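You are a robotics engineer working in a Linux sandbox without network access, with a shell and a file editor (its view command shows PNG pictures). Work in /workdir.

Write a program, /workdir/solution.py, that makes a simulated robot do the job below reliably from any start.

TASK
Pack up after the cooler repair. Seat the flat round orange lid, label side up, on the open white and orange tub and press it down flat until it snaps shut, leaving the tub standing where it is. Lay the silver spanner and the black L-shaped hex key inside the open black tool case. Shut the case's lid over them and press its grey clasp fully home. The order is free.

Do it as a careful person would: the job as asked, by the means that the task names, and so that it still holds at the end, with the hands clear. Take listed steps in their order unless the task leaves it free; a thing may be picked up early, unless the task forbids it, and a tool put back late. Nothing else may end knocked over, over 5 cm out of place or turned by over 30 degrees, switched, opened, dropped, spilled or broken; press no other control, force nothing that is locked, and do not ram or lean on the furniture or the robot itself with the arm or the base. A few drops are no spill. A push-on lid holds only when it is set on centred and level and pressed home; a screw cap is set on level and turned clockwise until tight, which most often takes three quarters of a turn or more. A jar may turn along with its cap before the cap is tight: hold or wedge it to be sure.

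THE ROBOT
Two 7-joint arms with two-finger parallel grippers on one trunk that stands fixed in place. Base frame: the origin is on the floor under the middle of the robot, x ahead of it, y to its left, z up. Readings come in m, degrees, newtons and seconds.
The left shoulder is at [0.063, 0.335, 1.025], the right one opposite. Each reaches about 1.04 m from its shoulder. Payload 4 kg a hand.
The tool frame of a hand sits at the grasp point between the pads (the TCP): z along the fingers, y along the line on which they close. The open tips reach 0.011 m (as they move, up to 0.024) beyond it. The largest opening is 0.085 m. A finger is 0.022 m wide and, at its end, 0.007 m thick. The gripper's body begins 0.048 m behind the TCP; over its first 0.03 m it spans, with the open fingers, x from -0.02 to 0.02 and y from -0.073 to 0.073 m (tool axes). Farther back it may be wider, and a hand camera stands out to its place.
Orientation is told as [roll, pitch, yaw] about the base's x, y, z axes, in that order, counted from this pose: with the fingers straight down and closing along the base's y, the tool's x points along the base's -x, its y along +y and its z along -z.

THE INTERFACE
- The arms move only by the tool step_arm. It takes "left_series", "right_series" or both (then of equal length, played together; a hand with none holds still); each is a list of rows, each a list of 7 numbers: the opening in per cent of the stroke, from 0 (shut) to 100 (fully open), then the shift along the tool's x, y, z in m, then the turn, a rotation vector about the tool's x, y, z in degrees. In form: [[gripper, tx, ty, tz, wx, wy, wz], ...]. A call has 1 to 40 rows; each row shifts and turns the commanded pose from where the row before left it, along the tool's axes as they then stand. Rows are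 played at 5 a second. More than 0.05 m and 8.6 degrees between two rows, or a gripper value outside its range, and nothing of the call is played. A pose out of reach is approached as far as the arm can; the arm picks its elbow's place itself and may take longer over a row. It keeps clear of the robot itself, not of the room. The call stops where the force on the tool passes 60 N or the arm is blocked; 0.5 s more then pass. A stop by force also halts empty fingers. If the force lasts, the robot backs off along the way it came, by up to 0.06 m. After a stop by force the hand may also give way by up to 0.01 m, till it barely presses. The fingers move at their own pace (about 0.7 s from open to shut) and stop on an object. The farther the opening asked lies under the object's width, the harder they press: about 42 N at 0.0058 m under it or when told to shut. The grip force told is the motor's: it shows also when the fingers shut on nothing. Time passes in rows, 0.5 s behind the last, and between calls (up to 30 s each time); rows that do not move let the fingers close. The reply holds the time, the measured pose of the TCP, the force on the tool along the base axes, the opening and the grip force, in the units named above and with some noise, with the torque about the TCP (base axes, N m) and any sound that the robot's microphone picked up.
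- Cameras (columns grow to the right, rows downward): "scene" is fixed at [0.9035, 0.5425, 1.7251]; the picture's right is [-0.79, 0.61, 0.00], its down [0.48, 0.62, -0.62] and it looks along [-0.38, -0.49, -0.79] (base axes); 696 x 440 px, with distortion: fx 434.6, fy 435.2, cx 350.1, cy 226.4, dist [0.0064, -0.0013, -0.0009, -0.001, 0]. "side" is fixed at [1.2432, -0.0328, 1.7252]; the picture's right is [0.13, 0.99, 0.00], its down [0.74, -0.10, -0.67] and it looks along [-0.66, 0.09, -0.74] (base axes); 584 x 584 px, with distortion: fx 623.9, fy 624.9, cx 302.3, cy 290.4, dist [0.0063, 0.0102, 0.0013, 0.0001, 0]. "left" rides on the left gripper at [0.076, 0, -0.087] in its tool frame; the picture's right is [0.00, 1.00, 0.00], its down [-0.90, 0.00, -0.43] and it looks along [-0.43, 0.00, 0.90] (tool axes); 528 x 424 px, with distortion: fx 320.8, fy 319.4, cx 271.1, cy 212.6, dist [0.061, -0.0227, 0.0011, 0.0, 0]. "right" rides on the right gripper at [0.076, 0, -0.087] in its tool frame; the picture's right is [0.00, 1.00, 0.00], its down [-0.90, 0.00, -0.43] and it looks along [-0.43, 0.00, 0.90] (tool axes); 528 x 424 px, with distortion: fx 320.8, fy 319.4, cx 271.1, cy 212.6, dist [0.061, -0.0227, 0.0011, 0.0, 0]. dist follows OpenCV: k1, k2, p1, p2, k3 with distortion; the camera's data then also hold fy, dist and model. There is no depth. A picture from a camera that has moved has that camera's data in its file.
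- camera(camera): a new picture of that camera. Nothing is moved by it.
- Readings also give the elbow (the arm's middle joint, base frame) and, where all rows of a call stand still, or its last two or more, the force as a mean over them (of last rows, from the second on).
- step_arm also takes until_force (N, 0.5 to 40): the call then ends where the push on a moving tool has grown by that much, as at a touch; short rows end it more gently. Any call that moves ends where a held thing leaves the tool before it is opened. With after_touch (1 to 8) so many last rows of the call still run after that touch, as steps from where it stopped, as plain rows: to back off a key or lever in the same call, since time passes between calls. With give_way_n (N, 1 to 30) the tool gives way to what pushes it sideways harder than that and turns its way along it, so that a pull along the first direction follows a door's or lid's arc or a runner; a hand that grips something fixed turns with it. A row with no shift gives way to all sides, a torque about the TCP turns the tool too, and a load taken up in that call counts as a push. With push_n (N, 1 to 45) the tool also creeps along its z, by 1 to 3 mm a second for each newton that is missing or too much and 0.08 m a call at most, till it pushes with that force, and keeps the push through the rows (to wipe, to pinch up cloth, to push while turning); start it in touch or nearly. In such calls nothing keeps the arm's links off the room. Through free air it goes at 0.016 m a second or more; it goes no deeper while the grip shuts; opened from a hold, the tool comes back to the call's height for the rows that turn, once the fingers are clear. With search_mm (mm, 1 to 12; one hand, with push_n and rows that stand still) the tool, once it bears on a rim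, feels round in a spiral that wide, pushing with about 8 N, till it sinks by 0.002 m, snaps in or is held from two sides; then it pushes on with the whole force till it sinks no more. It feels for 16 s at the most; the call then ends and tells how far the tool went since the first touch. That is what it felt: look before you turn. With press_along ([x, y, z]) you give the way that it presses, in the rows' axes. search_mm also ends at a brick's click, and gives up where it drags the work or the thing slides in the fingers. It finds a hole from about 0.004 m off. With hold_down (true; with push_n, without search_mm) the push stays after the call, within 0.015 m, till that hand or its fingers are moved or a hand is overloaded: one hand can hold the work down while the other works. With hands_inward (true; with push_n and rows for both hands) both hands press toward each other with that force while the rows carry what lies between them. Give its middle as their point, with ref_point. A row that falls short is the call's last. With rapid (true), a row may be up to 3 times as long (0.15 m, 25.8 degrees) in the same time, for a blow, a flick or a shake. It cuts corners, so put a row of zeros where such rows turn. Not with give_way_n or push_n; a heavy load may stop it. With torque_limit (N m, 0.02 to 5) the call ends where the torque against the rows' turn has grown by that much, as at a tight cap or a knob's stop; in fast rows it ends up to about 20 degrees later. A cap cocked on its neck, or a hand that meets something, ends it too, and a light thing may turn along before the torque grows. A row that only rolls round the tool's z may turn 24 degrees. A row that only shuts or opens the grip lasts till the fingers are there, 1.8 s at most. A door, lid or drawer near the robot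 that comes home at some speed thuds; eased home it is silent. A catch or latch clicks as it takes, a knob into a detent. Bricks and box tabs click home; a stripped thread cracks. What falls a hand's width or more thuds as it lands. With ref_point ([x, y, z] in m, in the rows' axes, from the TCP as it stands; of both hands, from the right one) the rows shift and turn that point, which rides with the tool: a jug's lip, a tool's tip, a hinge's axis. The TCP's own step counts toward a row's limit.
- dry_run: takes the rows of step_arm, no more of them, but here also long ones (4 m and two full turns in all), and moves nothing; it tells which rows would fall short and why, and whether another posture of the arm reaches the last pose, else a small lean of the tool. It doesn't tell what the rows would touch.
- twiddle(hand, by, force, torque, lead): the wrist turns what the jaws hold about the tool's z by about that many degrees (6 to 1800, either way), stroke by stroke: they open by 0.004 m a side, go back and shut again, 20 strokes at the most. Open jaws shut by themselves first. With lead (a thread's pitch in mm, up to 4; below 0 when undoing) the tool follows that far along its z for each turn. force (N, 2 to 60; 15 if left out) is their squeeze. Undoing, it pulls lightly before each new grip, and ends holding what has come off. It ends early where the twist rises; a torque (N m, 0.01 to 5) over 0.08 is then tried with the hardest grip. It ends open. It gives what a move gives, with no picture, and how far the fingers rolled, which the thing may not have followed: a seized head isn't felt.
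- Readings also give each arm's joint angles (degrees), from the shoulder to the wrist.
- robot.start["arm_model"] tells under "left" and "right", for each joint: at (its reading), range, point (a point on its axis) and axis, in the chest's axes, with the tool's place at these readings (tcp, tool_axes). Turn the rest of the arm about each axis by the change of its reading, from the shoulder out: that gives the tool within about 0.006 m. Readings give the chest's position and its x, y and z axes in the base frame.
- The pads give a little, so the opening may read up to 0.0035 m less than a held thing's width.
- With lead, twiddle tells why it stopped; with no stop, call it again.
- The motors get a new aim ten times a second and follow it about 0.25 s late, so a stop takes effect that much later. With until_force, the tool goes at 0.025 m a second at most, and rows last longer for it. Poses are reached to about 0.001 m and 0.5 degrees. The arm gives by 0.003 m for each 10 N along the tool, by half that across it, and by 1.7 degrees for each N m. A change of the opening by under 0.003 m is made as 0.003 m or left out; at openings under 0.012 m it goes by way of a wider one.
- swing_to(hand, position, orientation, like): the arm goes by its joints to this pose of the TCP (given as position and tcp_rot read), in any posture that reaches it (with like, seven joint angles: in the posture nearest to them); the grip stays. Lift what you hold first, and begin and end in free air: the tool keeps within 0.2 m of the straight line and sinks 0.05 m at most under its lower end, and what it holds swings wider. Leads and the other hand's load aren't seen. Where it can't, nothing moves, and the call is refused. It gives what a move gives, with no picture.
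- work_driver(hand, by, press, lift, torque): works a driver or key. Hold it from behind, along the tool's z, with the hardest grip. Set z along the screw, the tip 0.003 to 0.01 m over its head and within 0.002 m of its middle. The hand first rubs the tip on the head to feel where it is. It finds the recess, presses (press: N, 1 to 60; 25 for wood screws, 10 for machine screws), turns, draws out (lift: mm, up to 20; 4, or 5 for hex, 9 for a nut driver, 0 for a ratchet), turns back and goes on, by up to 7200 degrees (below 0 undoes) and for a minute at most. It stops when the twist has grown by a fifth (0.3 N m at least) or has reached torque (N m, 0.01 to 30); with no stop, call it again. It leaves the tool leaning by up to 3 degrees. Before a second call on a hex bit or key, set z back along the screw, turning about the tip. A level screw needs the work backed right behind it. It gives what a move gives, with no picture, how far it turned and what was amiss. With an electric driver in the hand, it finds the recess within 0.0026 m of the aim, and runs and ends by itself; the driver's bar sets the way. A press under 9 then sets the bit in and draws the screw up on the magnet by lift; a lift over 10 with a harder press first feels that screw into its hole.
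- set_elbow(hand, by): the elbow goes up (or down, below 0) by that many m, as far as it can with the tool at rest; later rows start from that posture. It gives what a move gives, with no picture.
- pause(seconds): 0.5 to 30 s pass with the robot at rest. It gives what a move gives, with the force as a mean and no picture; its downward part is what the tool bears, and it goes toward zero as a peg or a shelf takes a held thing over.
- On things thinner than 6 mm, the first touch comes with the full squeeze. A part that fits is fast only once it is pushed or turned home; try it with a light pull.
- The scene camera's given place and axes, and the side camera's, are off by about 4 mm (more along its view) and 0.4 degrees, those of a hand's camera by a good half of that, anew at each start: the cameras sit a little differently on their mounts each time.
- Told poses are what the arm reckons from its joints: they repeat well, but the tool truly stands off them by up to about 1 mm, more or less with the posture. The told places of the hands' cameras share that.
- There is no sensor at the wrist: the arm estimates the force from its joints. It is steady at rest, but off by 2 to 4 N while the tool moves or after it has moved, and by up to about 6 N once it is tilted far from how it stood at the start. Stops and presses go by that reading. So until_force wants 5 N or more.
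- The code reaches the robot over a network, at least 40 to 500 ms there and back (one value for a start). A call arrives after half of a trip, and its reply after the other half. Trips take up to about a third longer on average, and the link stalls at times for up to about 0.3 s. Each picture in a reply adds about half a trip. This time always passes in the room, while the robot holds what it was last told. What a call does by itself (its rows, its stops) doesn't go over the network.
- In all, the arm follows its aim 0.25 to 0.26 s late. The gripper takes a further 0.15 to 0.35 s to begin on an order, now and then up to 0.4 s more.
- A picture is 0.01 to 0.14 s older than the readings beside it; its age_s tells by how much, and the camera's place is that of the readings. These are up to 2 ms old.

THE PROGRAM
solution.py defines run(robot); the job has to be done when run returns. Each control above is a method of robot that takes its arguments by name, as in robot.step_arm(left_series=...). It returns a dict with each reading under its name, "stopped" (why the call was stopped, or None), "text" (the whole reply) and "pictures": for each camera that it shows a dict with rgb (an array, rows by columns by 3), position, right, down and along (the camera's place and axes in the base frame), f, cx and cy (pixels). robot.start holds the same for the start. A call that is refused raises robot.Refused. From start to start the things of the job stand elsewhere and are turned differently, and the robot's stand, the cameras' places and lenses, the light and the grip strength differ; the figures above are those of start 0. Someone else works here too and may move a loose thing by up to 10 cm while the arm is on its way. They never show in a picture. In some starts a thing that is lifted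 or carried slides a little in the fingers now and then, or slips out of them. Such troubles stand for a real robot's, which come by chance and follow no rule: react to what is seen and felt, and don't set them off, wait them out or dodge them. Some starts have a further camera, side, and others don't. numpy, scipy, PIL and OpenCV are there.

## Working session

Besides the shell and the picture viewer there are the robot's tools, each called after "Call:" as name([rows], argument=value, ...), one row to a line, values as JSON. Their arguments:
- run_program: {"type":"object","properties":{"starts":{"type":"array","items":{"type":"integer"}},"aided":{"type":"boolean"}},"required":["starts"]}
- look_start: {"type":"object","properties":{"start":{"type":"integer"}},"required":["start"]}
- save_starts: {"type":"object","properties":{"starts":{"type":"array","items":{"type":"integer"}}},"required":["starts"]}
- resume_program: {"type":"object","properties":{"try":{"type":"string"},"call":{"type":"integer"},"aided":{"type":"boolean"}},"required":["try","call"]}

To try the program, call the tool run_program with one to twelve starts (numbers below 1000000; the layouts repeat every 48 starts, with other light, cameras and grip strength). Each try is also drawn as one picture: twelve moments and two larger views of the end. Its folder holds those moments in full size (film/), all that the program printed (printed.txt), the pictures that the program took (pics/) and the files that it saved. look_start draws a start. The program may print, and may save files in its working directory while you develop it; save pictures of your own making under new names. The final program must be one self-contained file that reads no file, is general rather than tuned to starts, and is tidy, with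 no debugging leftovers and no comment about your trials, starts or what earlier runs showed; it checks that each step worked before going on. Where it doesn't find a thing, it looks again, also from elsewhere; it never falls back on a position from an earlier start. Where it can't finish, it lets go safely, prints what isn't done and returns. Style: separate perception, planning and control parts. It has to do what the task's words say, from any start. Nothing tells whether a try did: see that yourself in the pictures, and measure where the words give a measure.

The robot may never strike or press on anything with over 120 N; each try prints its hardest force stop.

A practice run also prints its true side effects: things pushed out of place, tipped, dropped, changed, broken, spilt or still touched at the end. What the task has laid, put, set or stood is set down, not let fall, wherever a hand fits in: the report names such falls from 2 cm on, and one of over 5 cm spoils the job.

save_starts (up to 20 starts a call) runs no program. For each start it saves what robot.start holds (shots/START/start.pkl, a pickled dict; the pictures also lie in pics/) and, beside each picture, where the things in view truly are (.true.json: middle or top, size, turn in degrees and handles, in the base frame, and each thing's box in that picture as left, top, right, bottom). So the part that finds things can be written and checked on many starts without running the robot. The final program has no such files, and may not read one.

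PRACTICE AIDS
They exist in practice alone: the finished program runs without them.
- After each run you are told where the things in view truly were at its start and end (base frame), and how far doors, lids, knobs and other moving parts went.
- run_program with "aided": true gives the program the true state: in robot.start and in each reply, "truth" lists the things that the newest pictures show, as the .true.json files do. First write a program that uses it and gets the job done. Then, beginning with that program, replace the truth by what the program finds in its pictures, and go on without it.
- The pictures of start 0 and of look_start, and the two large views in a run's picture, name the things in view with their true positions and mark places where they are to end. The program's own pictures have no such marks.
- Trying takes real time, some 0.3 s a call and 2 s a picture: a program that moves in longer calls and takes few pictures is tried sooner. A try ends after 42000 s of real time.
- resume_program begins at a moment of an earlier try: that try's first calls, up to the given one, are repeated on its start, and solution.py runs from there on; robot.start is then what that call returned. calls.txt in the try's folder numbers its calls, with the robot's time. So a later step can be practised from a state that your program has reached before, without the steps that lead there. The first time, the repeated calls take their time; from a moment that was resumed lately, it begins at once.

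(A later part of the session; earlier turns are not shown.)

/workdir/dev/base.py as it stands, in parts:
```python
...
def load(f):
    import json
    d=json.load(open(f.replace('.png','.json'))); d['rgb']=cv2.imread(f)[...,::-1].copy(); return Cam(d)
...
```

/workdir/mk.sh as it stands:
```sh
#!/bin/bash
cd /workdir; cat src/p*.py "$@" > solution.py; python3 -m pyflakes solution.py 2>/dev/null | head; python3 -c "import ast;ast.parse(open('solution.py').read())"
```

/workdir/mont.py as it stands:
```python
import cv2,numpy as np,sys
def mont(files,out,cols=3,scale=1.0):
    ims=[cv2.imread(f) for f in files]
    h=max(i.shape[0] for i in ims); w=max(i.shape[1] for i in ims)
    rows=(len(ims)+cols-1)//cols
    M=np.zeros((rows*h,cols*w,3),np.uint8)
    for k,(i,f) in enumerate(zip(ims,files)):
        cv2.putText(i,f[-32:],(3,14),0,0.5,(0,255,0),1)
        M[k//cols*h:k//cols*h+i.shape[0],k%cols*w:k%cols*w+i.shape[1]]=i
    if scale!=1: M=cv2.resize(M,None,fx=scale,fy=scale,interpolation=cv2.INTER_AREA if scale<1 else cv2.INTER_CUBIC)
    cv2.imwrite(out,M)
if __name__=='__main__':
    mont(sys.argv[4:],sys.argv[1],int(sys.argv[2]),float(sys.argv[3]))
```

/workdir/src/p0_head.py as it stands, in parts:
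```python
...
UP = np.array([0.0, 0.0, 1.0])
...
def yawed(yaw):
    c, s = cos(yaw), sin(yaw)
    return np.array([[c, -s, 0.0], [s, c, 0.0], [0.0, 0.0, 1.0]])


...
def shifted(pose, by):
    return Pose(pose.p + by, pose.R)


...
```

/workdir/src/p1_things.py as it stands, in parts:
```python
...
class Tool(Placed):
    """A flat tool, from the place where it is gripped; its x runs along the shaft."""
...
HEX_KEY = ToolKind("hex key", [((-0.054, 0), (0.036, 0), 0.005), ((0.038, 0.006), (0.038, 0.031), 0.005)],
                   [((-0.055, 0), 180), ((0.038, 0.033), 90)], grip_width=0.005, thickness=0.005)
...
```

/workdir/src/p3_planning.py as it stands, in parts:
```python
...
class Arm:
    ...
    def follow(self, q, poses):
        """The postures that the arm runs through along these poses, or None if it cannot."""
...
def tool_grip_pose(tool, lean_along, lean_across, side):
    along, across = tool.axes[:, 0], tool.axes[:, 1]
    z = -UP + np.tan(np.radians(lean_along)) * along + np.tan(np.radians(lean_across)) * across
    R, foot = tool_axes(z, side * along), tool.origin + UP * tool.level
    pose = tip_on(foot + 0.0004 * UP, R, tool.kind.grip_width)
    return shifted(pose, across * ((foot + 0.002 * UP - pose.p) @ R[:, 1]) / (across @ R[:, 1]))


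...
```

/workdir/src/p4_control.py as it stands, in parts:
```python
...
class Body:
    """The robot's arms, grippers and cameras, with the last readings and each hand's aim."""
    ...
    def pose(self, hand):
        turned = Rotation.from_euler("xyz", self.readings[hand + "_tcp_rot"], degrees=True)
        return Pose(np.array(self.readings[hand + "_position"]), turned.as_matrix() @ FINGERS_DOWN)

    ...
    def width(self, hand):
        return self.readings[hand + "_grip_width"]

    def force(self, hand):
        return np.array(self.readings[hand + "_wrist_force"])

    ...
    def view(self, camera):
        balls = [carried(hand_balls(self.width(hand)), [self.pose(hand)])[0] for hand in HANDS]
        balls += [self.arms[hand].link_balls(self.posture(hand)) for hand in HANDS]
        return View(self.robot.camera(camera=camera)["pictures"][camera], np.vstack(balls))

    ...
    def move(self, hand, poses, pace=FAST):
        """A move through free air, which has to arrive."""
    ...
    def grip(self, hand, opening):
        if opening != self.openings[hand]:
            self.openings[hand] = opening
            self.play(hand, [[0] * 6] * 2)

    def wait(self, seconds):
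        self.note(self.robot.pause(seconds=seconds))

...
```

```bash
cd /workdir; cut -c1-250 runs/016_start0/trace.txt; ls runs/016_start0 runs/016_start0/pics | head -40
```

```text
1 7 swing<travel<go r [0.4403, -0.3799, 1.35] F [-0.7, -1.1, 0.4] w 0.0851    | eaner tub [[0.891 0.255 0.925] 29.0 0] | spanner [[0.73 -0.285 0.883] 25.0 1] | tool case [-73.0] | hex key [[0.575 -0.242 0.882] -22.0 0] |  case lid [[0.615 0.206 1.01]
2 12 move<travel<go l [0.4407, 0.3606, 1.3494] F [0.5, 0.3, -0.9] w 0.0851   
3 VIEW 0 left survey<_run_code<_run_module_as_main 
4 VIEW 1 right survey<_run_code<_run_module_as_main 
5 16 move<travel<go l [0.4407, 0.0003, 1.3501] F [0.9, 0.1, -0.7] w 0.0851   
6 VIEW 2 left survey<_run_code<_run_module_as_main 
7 19 move<travel<go l [0.4401, 0.36, 1.3502] F [0.1, -0.6, -0.5] w 0.0851   
      find_bench [0.4795 0.6527] 0.1  0.3s
      find_cooler [ 1.0847 -0.2834] 16.5  0.3s
      find_case [0.6464 0.1056] -73.3 90.5 1.3s
      find_tub [0.8945 0.2577 0.969 ] 0.3s
      find_lid [0.5699 0.3238 0.8895] 0.4s
      find_tool [ 0.7293 -0.2807] 24.2  0.4s
      find_tool [ 0.5753 -0.2605] -21.0  0.7s
      find_clutter [<<run_path>.Block object at 0x7feefed04750>] 0.0s
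      plan_tool_transfer right 0.50 {'leans': [19, 0, 1]} 0.5s
8 27 move<travel<go r [0.6986, -0.294, 1.0118] F [1.0, -1.5, 1.2] w 0.0851    | ler latch [[0.904 -0.338 0.944] -0.0] | ging loop [[0.933 -0.513 0.883]] | ed cooler [[1.081 -0.286 1.052] -74.0 180] | ooler lid [[1.083 -0.285 0.895] -0.0] | case body 
9 VIEW 3 right pick_tool<stow_tool<_run_code 
      find_tool [ 0.7293 -0.2875] 24.5  0.1s
10 29 grip<pick_tool<stow_tool r [0.699, -0.2941, 1.0111] F [1.4, -1.5, 0.6] w 0.0297   
11 30 move<pick_tool<stow_tool r [0.7256, -0.2887, 0.9262] F [0.0, -1.0, 1.6] w 0.0297   
12 32 feel<pick_tool<stow_tool r [0.7316, -0.2859, 0.9068] F [-1.3, 0.0, 0.2] w 0.0297   
13 34 grip<pick_tool<stow_tool r [0.7318, -0.286, 0.9078] F [-1.6, -1.3, -0.2] w 0.0115   
14 35 move<pick_tool<stow_tool r [0.731, -0.286, 0.9371] F [0.4, -1.6, -1.5] w 0.0115    | spanner [[0.729 -0.285 0.913] 25.0 1]
15 37 move<pick_tool<stow_tool r [0.6988, -0.3011, 1.0106] F [1.2, -2.4, -0.6] w 0.0112    | spanner [[0.698 -0.3 0.985] 25.0 2]
16 42 move<travel<go r [0.6374, 0.0262, 1.0324] F [-1.0, -0.8, -0.2] w 0.0 stopped in row 19 (right hand): the held thing left the tool; the comm ['heard: thud']  | spanner [[0.697 -0.104 0.883] 15.0 179]
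17 44 grip<travel<go r [0.6376, 0.0263, 1.0326] F [-0.4, -0.2, 0.2] w 0.0851   
18 48 move<travel<go r [0.4391, -0.3805, 1.3503] F [1.9, 0.8, -0.6] w 0.0851   
19 VIEW 4 left glance<_run_code<_run_module_as_main 
20 VIEW 5 right glance<_run_code<_run_module_as_main 
      find_case [0.6449 0.1041] -72.9 94.25 0.7s
      find_tub [0.8924 0.2566 0.969 ] 0.2s
      find_lid [0.5702 0.3233 0.8895] 0.3s
      find_tool [ 0.697  -0.1072] 15.8  0.2s
      find_tool [ 0.575  -0.2607] -21.5  0.5s
      plan_tool_transfer right 0.48 {'leans': [19, 0, 1]} 0.5s
21 54 move<travel<go r [0.6652, -0.1155, 1.0111] F [-1.4, -0.7, 0.4] w 0.0851   
22 VIEW 6 right pick_tool<stow_tool<_run_code 
      find_tool [ 0.697 -0.106] 15.8  0.1s
23 56 grip<pick_tool<stow_tool r [0.6645, -0.116, 1.0106] F [-1.4, -0.1, 0.7] w 0.0304   
24 58 move<pick_tool<stow_tool r [0.6932, -0.1072, 0.9251] F [-1.1, 0.1, -0.1] w 0.0304   
25 60 feel<pick_tool<stow_tool r [0.7, -0.1054, 0.9065] F [1.3, 0.3, 0.8] w 0.0304   
26 62 grip<pick_tool<stow_tool r [0.6999, -0.1054, 0.9067] F [1.1, 0.1, 0.7] w 0.0115    | spanner [[0.698 -0.106 0.883] 15.0 179]
27 63 move<pick_tool<stow_tool r [0.6996, -0.1056, 0.9369] F [0.6, -1.0, -1.6] w 0.0115    | spanner [[0.698 -0.106 0.913] 15.0 179]
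28 65 move<pick_tool<stow_tool r [0.6642, -0.115, 1.0104] F [1.0, -0.6, -0.4] w 0.0115    | spanner [[0.663 -0.115 0.987] 15.0 179]
29 68 move<travel<go r [0.6448, 0.075, 1.0349] F [-0.2, -0.5, -0.5] w 0.0115    | spanner [[0.644 0.074 1.012] 45.0 179]
30 VIEW 7 right check_case<stow_tool<_run_code 
      find_case [0.6484 0.1056] -72.9 68.75 0.3s
31 70 move<lay_tool<stow_tool r [0.6651, 0.0962, 0.925] F [-1.2, 0.4, -0.4] w 0.0115    | spanner [[0.664 0.095 0.901] 45.0 179] | ware bowl [[0.98 0.41 0.903] -90.0 0]
32 72 feel<lay_tool<stow_tool r [0.6654, 0.0959, 0.9107] F [0.4, -0.4, 0.4] w 0.0115    | spanner [[0.664 0.095 0.887] 45.0 179]
33 74 grip<lay_tool<stow_tool r [0.6655, 0.0959, 0.9106] F [0.4, -0.3, 0.1] w 0.0304   
34 76 move<lay_tool<stow_tool r [0.6447, 0.0752, 1.0361] F [1.0, -0.8, -0.3] w 0.0304   
35 78 grip<stow_tool<_run_code r [0.6448, 0.0752, 1.0357] F [0.3, -1.1, 0.0] w 0.0851   
36 VIEW 8 right stow_tool<_run_code<_run_module_as_main 
37 82 move<travel<go r [0.4388, -0.3802, 1.3492] F [0.9, 0.0, 0.4] w 0.0851   
38 VIEW 9 left glance<_run_code<_run_module_as_main 
39 VIEW 10 right glance<_run_code<_run_module_as_main 
      find_case [0.6449 0.1044] -73.0 94.25 0.7s
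      find_tub [0.8922 0.2568 0.969 ] 0.2s
      find_lid [0.5702 0.3235 0.8895] 0.3s
      find_tool [ 0.575  -0.2605] -21.0  0.5s
      plan_tool_transfer right 0.27 {'leans': [10, 0, 1]} 1.5s
40 89 move<travel<go r [0.5634, -0.2554, 1.0136] F [-0.9, -1.6, 1.4] w 0.0851   
41 VIEW 11 right pick_tool<stow_tool<_run_code 
      find_tool [ 0.5773 -0.2602] -21.2  0.2s
42 92 grip<pick_tool<stow_tool r [0.5632, -0.2558, 1.0141] F [-1.0, -1.3, 1.2] w 0.0241   
43 93 move<pick_tool<stow_tool r [0.5796, -0.2606, 0.9244] F [-1.5, -0.5, 2.1] w 0.0241   
44 95 feel<pick_tool<stow_tool r [0.5831, -0.2621, 0.9056] F [-0.7, -0.3, 2.9] w 0.0245   
45 97 grip<pick_tool<stow_tool r [0.5843, -0.2614, 0.9099] F [-1.5, -0.3, 8.5] w 0.0    | hex key [[0.575 -0.241 0.883] -22.0 0]
46 98 move<pick_tool<stow_tool r [0.5834, -0.2618, 0.9264] F [-0.3, -0.7, -0.3] w 0.0 stopped in row 3 (right hand): the held thing left the tool; the comma   | hex key [[0.575 -0.241 0.882] -22.0 0]
47 99 move<_run_code<_run_module_as_main r [0.5828, -0.2626, 1.0066] F [-0.5, -1.6, -1.1] w 0.0   
48 101 grip<travel<go r [0.5831, -0.2626, 1.0068] F [-0.4, -1.9, -0.5] w 0.0851   
49 104 move<travel<go r [0.4395, -0.3802, 1.3502] F [0.9, 0.5, -0.8] w 0.0851   
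50 VIEW 12 left glance<_run_code<_run_module_as_main 
51 VIEW 13 right glance<_run_code<_run_module_as_main 
      find_case [0.6449 0.1041] -72.8 93.5 0.6s
      find_tub [0.8924 0.2568 0.969 ] 0.2s
      find_lid [0.5701 0.3234 0.8895] 0.3s
      find_tool [ 0.5753 -0.2602] -21.2  0.4s
      plan_tool_transfer right 0.27 {'leans': [10, 0, 1]} 1.4s
52 111 move<travel<go r [0.5633, -0.2551, 1.0147] F [-1.3, -0.1, 1.7] w 0.0851   
53 VIEW 14 right pick_tool<stow_tool<_run_code 
      find_tool [ 0.5768 -0.2592] -21.0  0.2s
54 113 grip<pick_tool<stow_tool r [0.5628, -0.2557, 1.0149] F [-0.9, -0.1, 1.0] w 0.0234   
55 115 move<pick_tool<stow_tool r [0.5791, -0.2608, 0.9261] F [-0.4, -2.4, 1.1] w 0.0234   
56 117 feel<pick_tool<stow_tool r [0.5826, -0.2619, 0.9064] F [-0.3, -0.2, 2.2] w 0.0234   
57 118 grip<pick_tool<stow_tool r [0.5826, -0.2617, 0.9073] F [-0.8, -0.6, 3.9] w 0.0056    | hex key [[0.574 -0.243 0.888] -21.0 20]
58 120 move<pick_tool<stow_tool r [0.5828, -0.2621, 0.9363] F [-0.5, 0.8, 1.4] w 0.0056    | hex key [[0.574 -0.243 0.917] -21.0 20]
59 122 move<pick_tool<stow_tool r [0.5643, -0.2548, 1.0149] F [-0.2, 0.0, -0.4] w 0.0056    | hex key [[0.556 -0.236 0.996] -21.0 20]
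60 126 move<travel<go r [0.5958, 0.0831, 1.0395] F [-0.2, -2.7, 0.6] w 0.0056    | hex key [[0.576 0.08 1.02] 54.0 20]
61 VIEW 15 right check_case<stow_tool<_run_code  | hex key [[0.576 0.081 1.02] 54.0 20]
      find_case [0.6481 0.1054] -73.6 77.0 0.3s
62 129 move<lay_tool<stow_tool r [0.6049, 0.0952, 0.9259] F [-1.0, -1.1, 1.3] w 0.0056    | hex key [[0.585 0.093 0.907] 55.0 24]
63 131 feel<lay_tool<stow_tool r [0.6057, 0.0958, 0.9117] F [0.9, -0.5, 3.8] w 0.0056    | hex key [[0.586 0.093 0.893] 55.0 24]
64 132 grip<lay_tool<stow_tool r [0.6054, 0.096, 0.9104] F [0.7, 0.0, 2.5] w 0.0241    | hex key [[0.584 0.095 0.886] 54.0 0] |  case lid [[0.615 0.206 1.01] 92.2]
65 134 move<lay_tool<stow_tool r [0.5959, 0.0826, 1.0401] F [0.2, -2.5, 0.2] w 0.0241   
66 137 grip<stow_tool<_run_code r [0.596, 0.0826, 1.0393] F [-0.1, -1.7, 0.7] w 0.0851   
67 VIEW 16 right stow_tool<_run_code<_run_module_as_main 
68 141 move<travel<go r [0.4398, -0.3813, 1.3503] F [0.9, 1.2, 0.4] w 0.0851   
69 VIEW 17 left glance<_run_code<_run_module_as_main 
70 VIEW 18 right glance<_run_code<_run_module_as_main 
      find_case [0.6449 0.1039] -72.6 93.5 0.5s
      find_tub [0.8924 0.2568 0.969 ] 0.2s
      find_lid [0.5701 0.3229 0.8895] 0.3s
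runs/016_start0:
calls.txt
film
film.png
pics
printed.txt
solution.py
trace.txt
views.pkl

runs/016_start0/pics:
000_left.json
000_left.png
000_right.json
000_right.png
000_scene.json
000_scene.png
000_side.json
000_side.png
005_left.json
005_left.png
006_right.json
006_right.png
008_left.json
008_left.png
013_right.json
013_right.png
026_left.json
026_left.png
027_right.json
027_right.png
030_right.json
030_right.png
040_right.json
040_right.png
047_right.json
047_right.png
050_left.json
050_left.png
051_right.json
```

View /workdir/runs/016_start0/film.png

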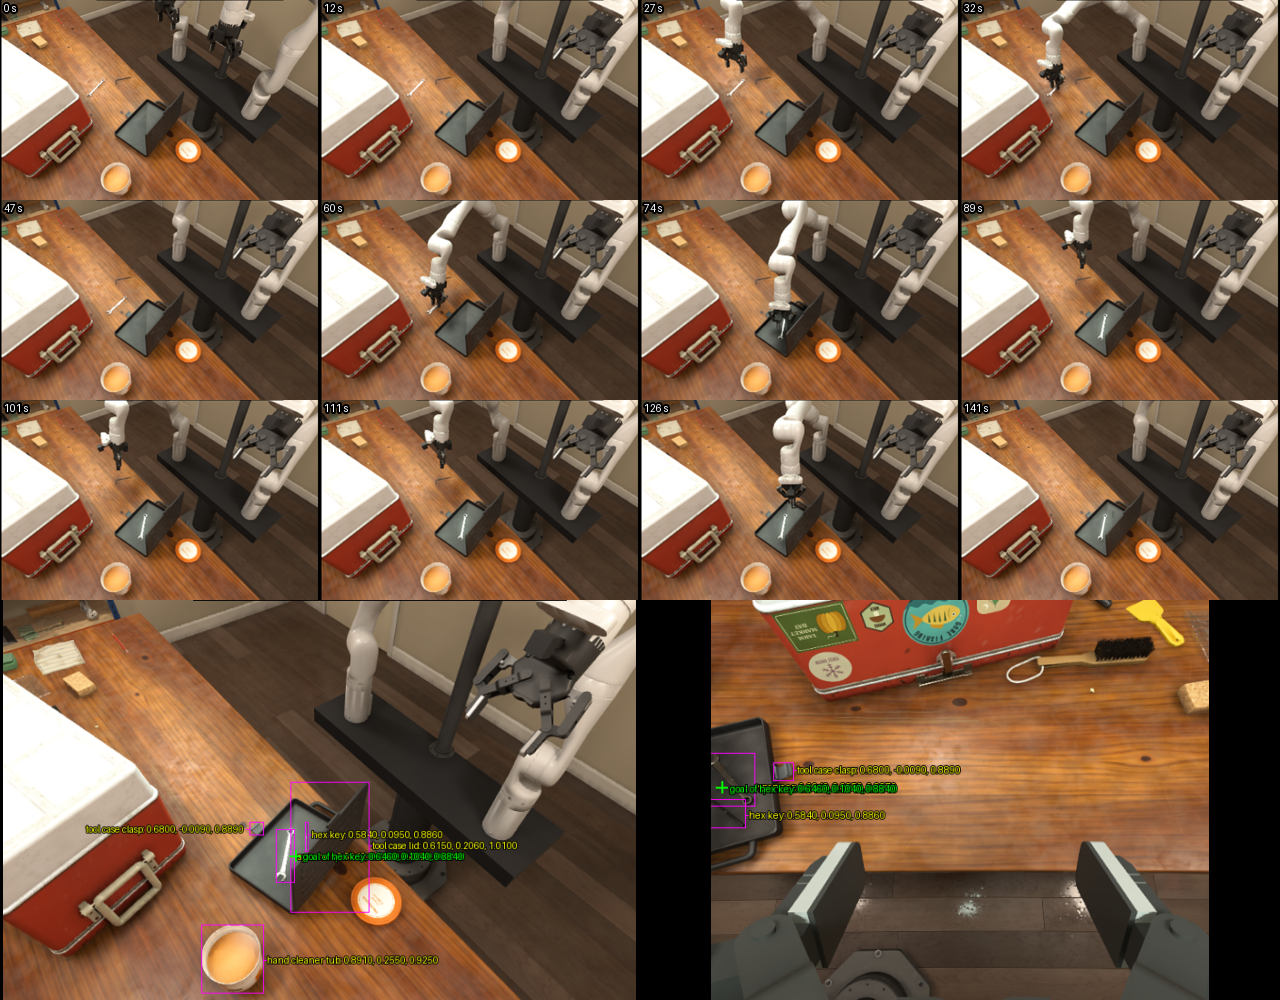

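```bash
cd /workdir; python3 -c "
import pickle
V=pickle.load(open('runs/016_start0/views.pkl','rb'))
for k in('hex key','spanner','tool case clasp'): print(V[15]['truth'][k])
"; grep -n -A12 "find_tool" runs/016_start7/trace.txt | grep -E "grip<pick|feel<|rake" | cut -c1-220; ls runs/016_start0/pics/*.png | tr '\n' ' '; cat runs/016_start0/calls.txt | sed -n 1,16p | cut -c1-150
f=($(ls runs/016_start0/pics/*.png | grep -v 000_)); python3 mont.py tmp/m1.png 3 1 ${f[7]} ${f[8]} ${f[14]} ${f[15]} ${f[16]} ${f[17]}
```

```text
{'name': 'hex key', 'centre': [0.576, 0.081, 1.02], 'size': [0.095, 0.036, 0.005], 'yaw': 54.0, 'tilt': 20, 'foot_top_z': [1.011, 1.028], 'handles': [[0.582, 0.065, 1.015]]}
{'name': 'spanner', 'centre': [0.664, 0.095, 0.887], 'size': [0.148, 0.025, 0.008], 'yaw': 45.0, 'tilt': 179, 'foot_top_z': [0.882, 0.892], 'handles': [[0.664, 0.096, 0.887]]}
{'name': 'tool case clasp', 'centre': [0.68, -0.009, 0.889], 'handles': [[0.684, -0.021, 0.891]], 'moves': 'turns', 'axis': [0.96, 0.29, 0.0], 'pivot': [0.676, 0.005, 0.892], 'now': 75.0, 'shut_open': [0.0, 75.0]}
19-9 30 grip<rake_tool<stow_tool r [0.7398, -0.2932, 1.0024] F [-1.4, 1.0, -0.3] w 0.04   
20-10 31 move<rake_tool<stow_tool r [0.7979, -0.2656, 0.9254] F [-2.1, 0.6, -0.4] w 0.04   
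21-11 34 feel<rake_tool<stow_tool r [0.7981, -0.2654, 0.9053] F [-2.3, 0.4, -0.2] w 0.04   
22-12 39 rake_tool<stow_tool<_run_code r [0.702, -0.3122, 0.9054] F [-0.4, 0.8, 0.0] w 0.04    | spanner [[0.697 -0.309 0.883] 117.0 1]
23-13 41 move<rake_tool<stow_tool r [0.655, -0.3354, 0.9971] F [-2.6, 0.1, -0.9] w 0.04   
37-20 56 grip<pick_tool<stow_tool r [0.691, -0.3001, 1.0146] F [-3.3, 1.0, -0.4] w 0.0301   
39-22 60 feel<pick_tool<stow_tool r [0.6985, -0.316, 0.9062] F [-2.9, 1.3, -0.8] w 0.0301   
40-23 61 grip<pick_tool<stow_tool r [0.6984, -0.3156, 0.9063] F [-2.9, 1.1, -0.5] w 0.0115    | spanner [[0.695 -0.31 0.883] 116.0 1]
48-30 80 feel<lay_tool<stow_tool r [0.6533, 0.0002, 0.9099] F [-3.1, 0.5, 1.5] w 0.0115    | spanner [[0.649 -0.004 0.887] -139.0 1]
64-40 99 grip<pick_tool<stow_tool r [0.6007, -0.2922, 1.0145] F [-2.0, 1.2, -0.1] w 0.0248   
66-42 103 feel<pick_tool<stow_tool r [0.6062, -0.2752, 0.9054] F [-1.4, 0.4, 1.3] w 0.0248   
67-43 104 grip<pick_tool<stow_tool r [0.6066, -0.2757, 0.9065] F [-1.4, -1.2, 3.5] w 0.0056    | hex key [[0.59 -0.281 0.889] 72.0 24]
74-49 117 feel<lay_tool<stow_tool r [0.6454, 0.0549, 0.9106] F [-2.0, 0.5, 1.9] w 0.0056    | hex key [[0.628 0.058 0.893] 42.0 24]
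runs/016_start0/pics/000_left.png runs/016_start0/pics/000_right.png runs/016_start0/pics/000_scene.png runs/016_start0/pics/000_side.png runs/016_start0/pics/005_left.png runs/016_start0/pics/006_right.png runs/016_start0/pics/008_left.png runs/016_start0/pics/013_right.png runs/016_start0/pics/026_left.png runs/016_start0/pics/027_right.png runs/016_start0/pics/030_right.png runs/016_start0/pics/040_right.png runs/016_start0/pics/047_right.png runs/016_start0/pics/050_left.png runs/016_start0/pics/051_right.png runs/016_start0/pics/054_right.png runs/016_start0/pics/065_left.png runs/016_start0/pics/066_right.png runs/016_start0/pics/069_right.png runs/016_start0/pics/079_right.png runs/016_start0/pics/086_right.png runs/016_start0/pics/088_left.png runs/016_start0/pics/089_right.png 1 6.9 s swing_to
2 12.2 s step_arm
3 12.4 s camera
4 12.6 s camera
5 15.7 s step_arm
6 15.8 s camera
7 18.9 s step_arm
8 26.6 s step_arm
9 26.8 s camera
10 28.8 s step_arm
11 30.4 s step_arm
12 32.5 s step_arm
13 33.9 s step_arm
14 35.4 s step_arm
15 37.0 s step_arm
16 41.5 s step_arm
```

View /workdir/tmp/m1.png

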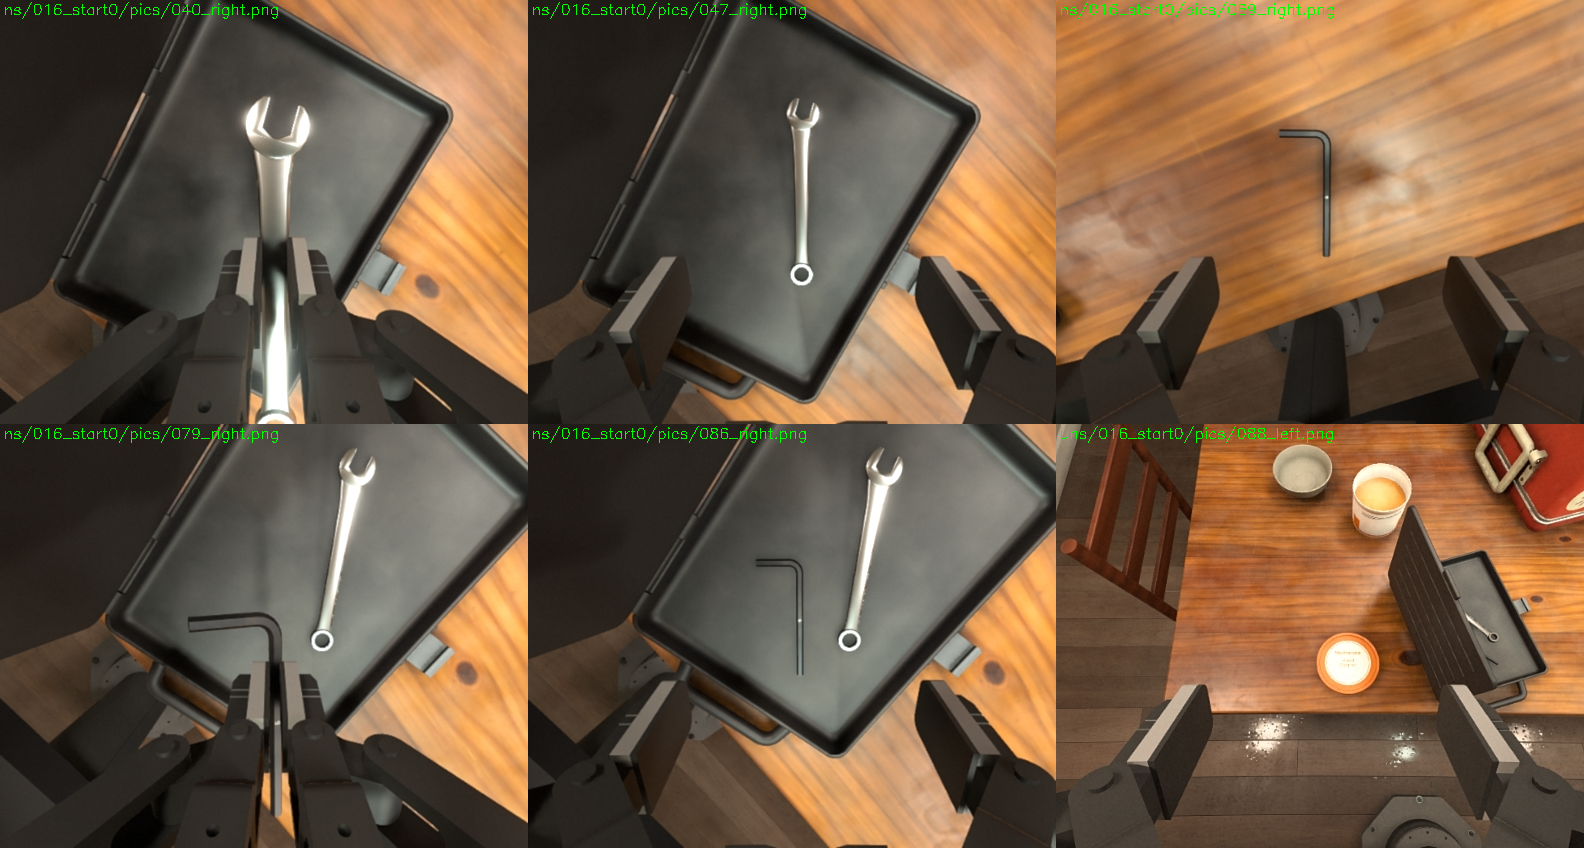

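```bash
cd /workdir; cat > dev/j2.py <<'EOF'


def run(robot):
    robot.start.setdefault('pictures',{})
    b=Body(robot); h='right'
    def key(): 
        t=[t for t in b.readings['truth'] if t['name']=='hex key'][0]; return t
    first=True
    b.view(h); b.wait(0.5)
    for along,across,deep,op in [(a,c,d,o) for a,c in((0,0),(10,0),(19,0),(27,0),(0,5),(19,-5)) for d,o in((-0.001,0),(0.0,0),(0.002,0),(0.005,0),(0.002,0.003))]:
        t=key(); c=np.array(t['centre'])+yawed(t['yaw'])@[0.007,-0.0155,0]; tool=Tool(HEX_KEY,c[0],c[1],t['yaw'])
        g=shifted(tool_grip_pose(tool,along,across,1),-deep*UP)
        b.openings[h]=0.024
        b.follow(h,[shifted(g,0.025*UP)],0.03); b.follow(h,[g],0.006); f0=b.force(h)[2]; z0=b.pose(h).p[2]
        b.grip(h,op); f1=b.force(h)[2]; z1=b.pose(h).p[2]; t1=key()
        b.follow(h,[shifted(g,0.02*UP)],0.008); t=key()
        print(along,across,deep,op,'F',f0,f1,'rise %.1f'%((z1-z0)*1e3),'w',b.width(h),'tilt',t1['tilt'],t['tilt'],t['foot_top_z'])
        b.follow(h,[shifted(g,(deep+0.001)*UP)],0.008); b.grip(h,0.024); b.follow(h,[shifted(g,0.025*UP)],0.02)
EOF
./mk.sh dev/j2.py
```

```text
(no output)
```

Call:
resume_program(try="016_start0", call=40, aided=true)

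```text
start 0: the program ran to its end; ended at 374 s after 212 calls; force stops 0; side effects: none; picture: runs/017_start0/film.png
truly, at the start (base frame, m): hand cleaner tub middle [0.891, 0.255, 0.925], turned 29.0 degrees; spanner middle [0.73, -0.285, 0.883], turned 25.0 degrees; tool case top [0.646, 0.104, 0.884], turned -73.0 degrees; hex key middle [0.575, -0.242, 0.882], turned -22.0 degrees; tool case lid middle [0.615, 0.206, 1.01], turned to 92.1 degrees (shut 0.0, open 105.0); tool case clasp middle [0.68, -0.009, 0.889], turned to 75.0 degrees (shut 0.0, open 75.0); lid middle [0.57, 0.32, 0.885], turned -90.0 degrees
truly, at the end (base frame, m): hand cleaner tub middle [0.891, 0.255, 0.925], turned 29.0 degrees; spanner middle [0.664, 0.095, 0.887], turned 45.0 degrees; tool case top [0.646, 0.104, 0.884], turned -73.0 degrees; hex key middle [0.611, -0.168, 0.882], turned -40.0 degrees; tool case lid middle [0.615, 0.206, 1.01], turned to 92.1 degrees (shut 0.0, open 105.0); tool case clasp middle [0.68, -0.009, 0.889], turned to 75.0 degrees (shut 0.0, open 75.0); tool case middle [0.63, 0.096, 0.893], turned -73.0 degrees; plain end carrying handle middle [1.001, 0.003, 0.942], turned to -0.0 degrees (shut 0.0, open 168.0)
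truly, parts that move: tool case lid turns from 0 (shut) to 105 (open) degrees: 92.1 at the start, 92.1 to 92.1 on the way, 92.1 at the end; tool case clasp turns from 0 (shut) to 75 (open) degrees: 75 at the start, 75 to 75 on the way, 75 at the end; cooler latch turns from 0 (shut) to 90 (open) degrees: -0 at the start, -0 to -0 on the way, -0 at the end; cooler lid turns from 0 (shut) to 100 (open) degrees: -0 at the start, -0 to -0 on the way, -0 at the end; plain end carrying handle turns from 0 (shut) to 168 (open) degrees: -0 at the start, -0 to -0 on the way, -0 at the end
0 0 -0.001 0 F 1.9 4.1 rise 2.7 w 0.0 tilt 0 0 [0.88, 0.885]
0 0 0.0 0 F 1.4 8.0 rise 3.6 w 0.0 tilt 0 0 [0.88, 0.885]
0 0 0.002 0 F 4.4 3.2 rise 0.3 w 0.0059 tilt 0 0 [0.898, 0.904]
0 0 0.005 0 F 8.5 9.8 rise 0.5 w 0.0063 tilt 0 0 [0.895, 0.901]
0 0 0.002 0.003 F 2.9 4.5 rise 0.5 w 0.0059 tilt 0 0 [0.899, 0.904]
10 0 -0.001 0 F 1.8 5.7 rise 2.4 w 0.0 tilt 0 0 [0.88, 0.885]
10 0 0.0 0 F 1.0 5.0 rise 3.6 w 0.0 tilt 0 0 [0.88, 0.885]
10 0 0.002 0 F 3.8 4.1 rise -0.1 w 0.0 tilt 0 0 [0.88, 0.885]
10 0 0.005 0 F 8.6 9.2 rise 0.3 w 0.0 tilt 0 0 [0.88, 0.885]
10 0 0.002 0.003 F 3.3 6.2 rise 0.8 w 0.0021 tilt 0 0 [0.88, 0.885]
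19 0 -0.001 0 F 1.2 4.3 rise 2.3 w 0.0 tilt 0 0 [0.88, 0.885]
19 0 0.0 0 F 1.4 5.7 rise 3.3 w 0.0 tilt 0 0 [0.88, 0.885]
19 0 0.002 0 F 3.4 4.1 rise 0.2 w 0.0059 tilt 0 0 [0.899, 0.904]
19 0 0.005 0 F 7.0 7.6 rise 0.3 w 0.0059 tilt 0 0 [0.896, 0.901]
19 0 0.002 0.003 F 5.3 6.0 rise 0.2 w 0.0059 tilt 0 0 [0.9, 0.905]
27 0 -0.001 0 F 2.5 5.4 rise 2.6 w 0.0 tilt 0 0 [0.88, 0.885]
27 0 0.0 0 F 0.7 0.9 rise -0.1 w 0.0059 tilt 0 0 [0.9, 0.905]
27 0 0.002 0 F 2.7 3.4 rise 0.2 w 0.0059 tilt 0 0 [0.898, 0.903]
27 0 0.005 0 F 10.0 11.3 rise 0.3 w 0.0059 tilt 0 0 [0.895, 0.9]
27 0 0.002 0.003 F 6.3 5.9 rise 0.2 w 0.0059 tilt 0 0 [0.897, 0.902]
0 5 -0.001 0 F 1.3 6.3 rise 3.0 w 0.0 tilt 0 0 [0.88, 0.885]
0 5 0.0 0 F 1.9 4.6 rise 2.7 w 0.0 tilt 0 0 [0.88, 0.885]
0 5 0.002 0 F 4.8 6.1 rise 3.3 w 0.0 tilt 0 0 [0.88, 0.885]
0 5 0.005 0 F 10.0 12.8 rise 3.5 w 0.0 tilt 0 0 [0.88, 0.885]
0 5 0.002 0.003 F 4.9 8.5 rise 2.5 w 0.0021 tilt 0 0 [0.88, 0.885]
19 -5 -0.001 0 F 0.6 3.6 rise 2.6 w 0.0 tilt 0 0 [0.88, 0.885]
19 -5 0.0 0 F 2.7 4.0 rise 3.0 w 0.0 tilt 0 0 [0.88, 0.885]
19 -5 0.002 0 F 5.5 5.5 rise -0.1 w 0.0056 tilt 13 13 [0.898, 0.911]
19 -5 0.005 0 F 8.5 7.7 rise -0.3 w 0.0056 tilt 19 19 [0.896, 0.913]
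19 -5 0.002 0.003 F 3.1 3.9 rise -0.1 w 0.0056 tilt 13 14 [0.899, 0.913]
```

```bash
cd /workdir; cat > dev/j2.py <<'EOF'


def run(robot):
    robot.start.setdefault('pictures',{})
    b=Body(robot); h='right'; rng=np.random.default_rng(1)
    def key(): 
        t=[t for t in b.readings['truth'] if t['name']=='hex key'][0]; return t
    b.view(h); b.wait(0.5)
    for along,deep,side in [(a,d,s) for a in(0,5,10,-10,15,19,-19,27) for d,s in((0.003,1),(0.006,1),(0.003,1),(0.01,1))]:
        t=key(); e=rng.uniform(-0.003,0.003); c=np.array(t['centre'])+yawed(t['yaw'])@[0.007,-0.0155+e,0]; tool=Tool(HEX_KEY,c[0],c[1],t['yaw']+rng.uniform(-1,1))
        g=shifted(tool_grip_pose(tool,along,0,side),-deep*UP)
        b.openings[h]=0.024
        b.move(h,[shifted(g,0.025*UP)],0.03); b.follow(h,[g],0.006); f0=b.force(h)[2]; z0=b.pose(h).p[2]; ty=np.degrees(b.pose(h).R[2,1])
        b.grip(h,0); f1=b.force(h)[2]; z1=b.pose(h).p[2]; t1=key(); w1=b.width(h)
        b.follow(h,[shifted(g,(0.02+deep)*UP)],0.008); t=key()
        print(along,deep,'e %.1f roll %.1f'%(e*1e3,ty),'F',f0,f1,'z %.1f rise %.1f'%((z0-g.p[2]-deep)*1e3,(z1-z0)*1e3),'w',w1,b.width(h),'tilt',t1['tilt'],t['tilt'],t['foot_top_z'][0])
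        b.follow(h,[shifted(g,(deep+0.001)*UP)],0.008); b.grip(h,0.024); b.follow(h,[shifted(g,0.025*UP)],0.02)
EOF
./mk.sh dev/j2.py
```

```text
(no output)
```

Call:
resume_program(try="016_start0", call=40, aided=true)

```text
start 0: the program ran to its end; ended at 410 s after 226 calls; force stops 0; side effects: none; picture: runs/018_start0/film.png
truly, at the start (base frame, m): hand cleaner tub middle [0.891, 0.255, 0.925], turned 29.0 degrees; spanner middle [0.73, -0.285, 0.883], turned 25.0 degrees; tool case top [0.646, 0.104, 0.884], turned -73.0 degrees; hex key middle [0.575, -0.242, 0.882], turned -22.0 degrees; tool case lid middle [0.615, 0.206, 1.01], turned to 92.1 degrees (shut 0.0, open 105.0); tool case clasp middle [0.68, -0.009, 0.889], turned to 75.0 degrees (shut 0.0, open 75.0); lid middle [0.57, 0.32, 0.885], turned -90.0 degrees
truly, at the end (base frame, m): hand cleaner tub middle [0.891, 0.255, 0.925], turned 29.0 degrees; spanner middle [0.664, 0.095, 0.887], turned 45.0 degrees; tool case top [0.646, 0.104, 0.884], turned -73.0 degrees; hex key middle [0.567, -0.201, 0.882], turned -25.0 degrees; tool case lid middle [0.615, 0.206, 1.01], turned to 92.1 degrees (shut 0.0, open 105.0); tool case clasp middle [0.68, -0.009, 0.889], turned to 75.0 degrees (shut 0.0, open 75.0); tool case middle [0.63, 0.096, 0.893], turned -73.0 degrees
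truly, parts that move: tool case lid turns from 0 (shut) to 105 (open) degrees: 92.1 at the start, 92.1 to 92.1 on the way, 92.1 at the end; tool case clasp turns from 0 (shut) to 75 (open) degrees: 75 at the start, 75 to 75 on the way, 75 at the end; cooler latch turns from 0 (shut) to 90 (open) degrees: -0 at the start, -0 to -0 on the way, -0 at the end
2.1 roll -0.1 F 9.1 10.0 z -0.8 rise 0.2 w 0.0059 0.0059 tilt 0 0 0.901
0 0.003 e -1.1 roll -0.1 F 4.6 5.6 z -0.9 rise 0.3 w 0.0059 0.0059 tilt 0 0 0.901
0 0.01 e 2.0 roll 0.0 F 15.0 14.1 z -0.9 rise 0.4 w 0.0063 0.0063 tilt 0 0 0.902
5 0.003 e 0.3 roll 0.0 F 4.7 11.2 z -0.9 rise 4.4 w 0.0 0.0 tilt 0 0 0.88
5 0.006 e 1.5 roll 0.0 F 11.1 14.7 z -0.6 rise 4.3 w 0.0 0.0 tilt 0 0 0.88
5 0.003 e -1.0 roll 0.0 F 5.3 10.5 z -0.8 rise 4.4 w 0.0 0.0 tilt 0 0 0.88
5 0.01 e -1.2 roll 0.0 F 16.3 20.3 z -0.8 rise 3.5 w 0.0028 0.0 tilt 0 0 0.88
10 0.003 e -2.2 roll -0.1 F 4.6 4.3 z -0.9 rise 0.3 w 0.0059 0.0 tilt 0 0 0.88
10 0.006 e -1.8 roll -0.1 F 9.2 10.5 z -0.8 rise 0.2 w 0.0059 0.0 tilt 1 0 0.88
10 0.003 e 1.5 roll -0.1 F 5.6 6.4 z -0.9 rise 0.5 w 0.0056 0.0056 tilt 23 24 0.9
10 0.01 e -0.1 roll -0.1 F 16.8 19.1 z -1.0 rise 3.8 w 0.0028 0.0 tilt 0 0 0.88
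-10 0.003 e 2.8 roll -0.2 F 4.9 4.0 z -0.8 rise 0.1 w 0.0059 0.0056 tilt 0 21 0.884
-10 0.006 e 0.2 roll 0.0 F 9.7 9.4 z -0.8 rise 0.1 w 0.0056 0.0056 tilt 28 28 0.9
-10 0.003 e -2.0 roll -0.1 F 3.7 4.7 z -0.9 rise 0.7 w 0.0056 0.0 tilt 22 0 0.88
-10 0.01 e 0.1 roll -0.1 F 15.7 13.7 z -0.8 rise -0.1 w 0.0056 0.0056 tilt 21 21 0.9
15 0.003 e 0.7 roll 0.1 F 5.1 4.9 z -0.8 rise 0.2 w 0.0059 0.0059 tilt 0 0 0.901
15 0.006 e 0.7 roll 0.0 F 9.0 8.1 z -0.7 rise 0.2 w 0.0059 0.0059 tilt 0 0 0.902
15 0.003 e -2.8 roll -0.0 F 5.5 4.2 z -0.6 rise 0.2 w 0.0059 0.0 tilt 0 0 0.88
15 0.01 e -0.2 roll -0.1 F 16.5 17.8 z -0.9 rise 0.3 w 0.0059 0.0059 tilt 0 0 0.901
19 0.003 e 0.8 roll -0.1 F 5.6 6.8 z -0.8 rise 0.2 w 0.0059 0.0059 tilt 0 0 0.901
19 0.006 e 0.6 roll -0.1 F 10.6 12.3 z -0.7 rise 0.0 w 0.0059 0.0059 tilt 0 0 0.9
19 0.003 e 2.0 roll -0.1 F 4.3 4.3 z -0.8 rise 0.4 w 0.0059 0.0059 tilt 0 0 0.901
19 0.01 e 0.1 roll -0.1 F 17.4 16.6 z -1.0 rise 0.3 w 0.0059 0.0059 tilt 0 0 0.901
-19 0.003 e -2.1 roll -0.1 F 6.1 6.1 z -0.7 rise 0.1 w 0.0059 0.0059 tilt 0 0 0.901
-19 0.006 e 1.1 roll -0.1 F 10.2 9.9 z -0.8 rise 0.2 w 0.0059 0.0059 tilt 0 0 0.9
-19 0.003 e -1.9 roll 0.0 F 5.6 6.7 z -0.8 rise 0.1 w 0.0059 0.0059 tilt 0 0 0.899
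-19 0.01 e -1.9 roll -0.2 F 17.5 17.4 z -0.9 rise 0.3 w 0.0059 0.0059 tilt 0 0 0.9
27 0.003 e 2.1 roll 0.1 F 6.3 6.9 z -1.0 rise 0.2 w 0.0059 0.0059 tilt 0 0 0.9
27 0.006 e 2.3 roll 0.0 F 14.2 13.6 z -1.0 rise 0.2 w 0.0059 0.0059 tilt 0 0 0.9
27 0.003 e -1.4 roll -0.0 F 7.8 6.2 z -0.9 rise 0.2 w 0.0059 0.0059 tilt 0 0 0.899
27 0.01 e 0.9 roll -0.1 F 19.6 20.1 z -1.0 rise 0.4 w 0.0059 0.0059 tilt 0 0 0.9
```

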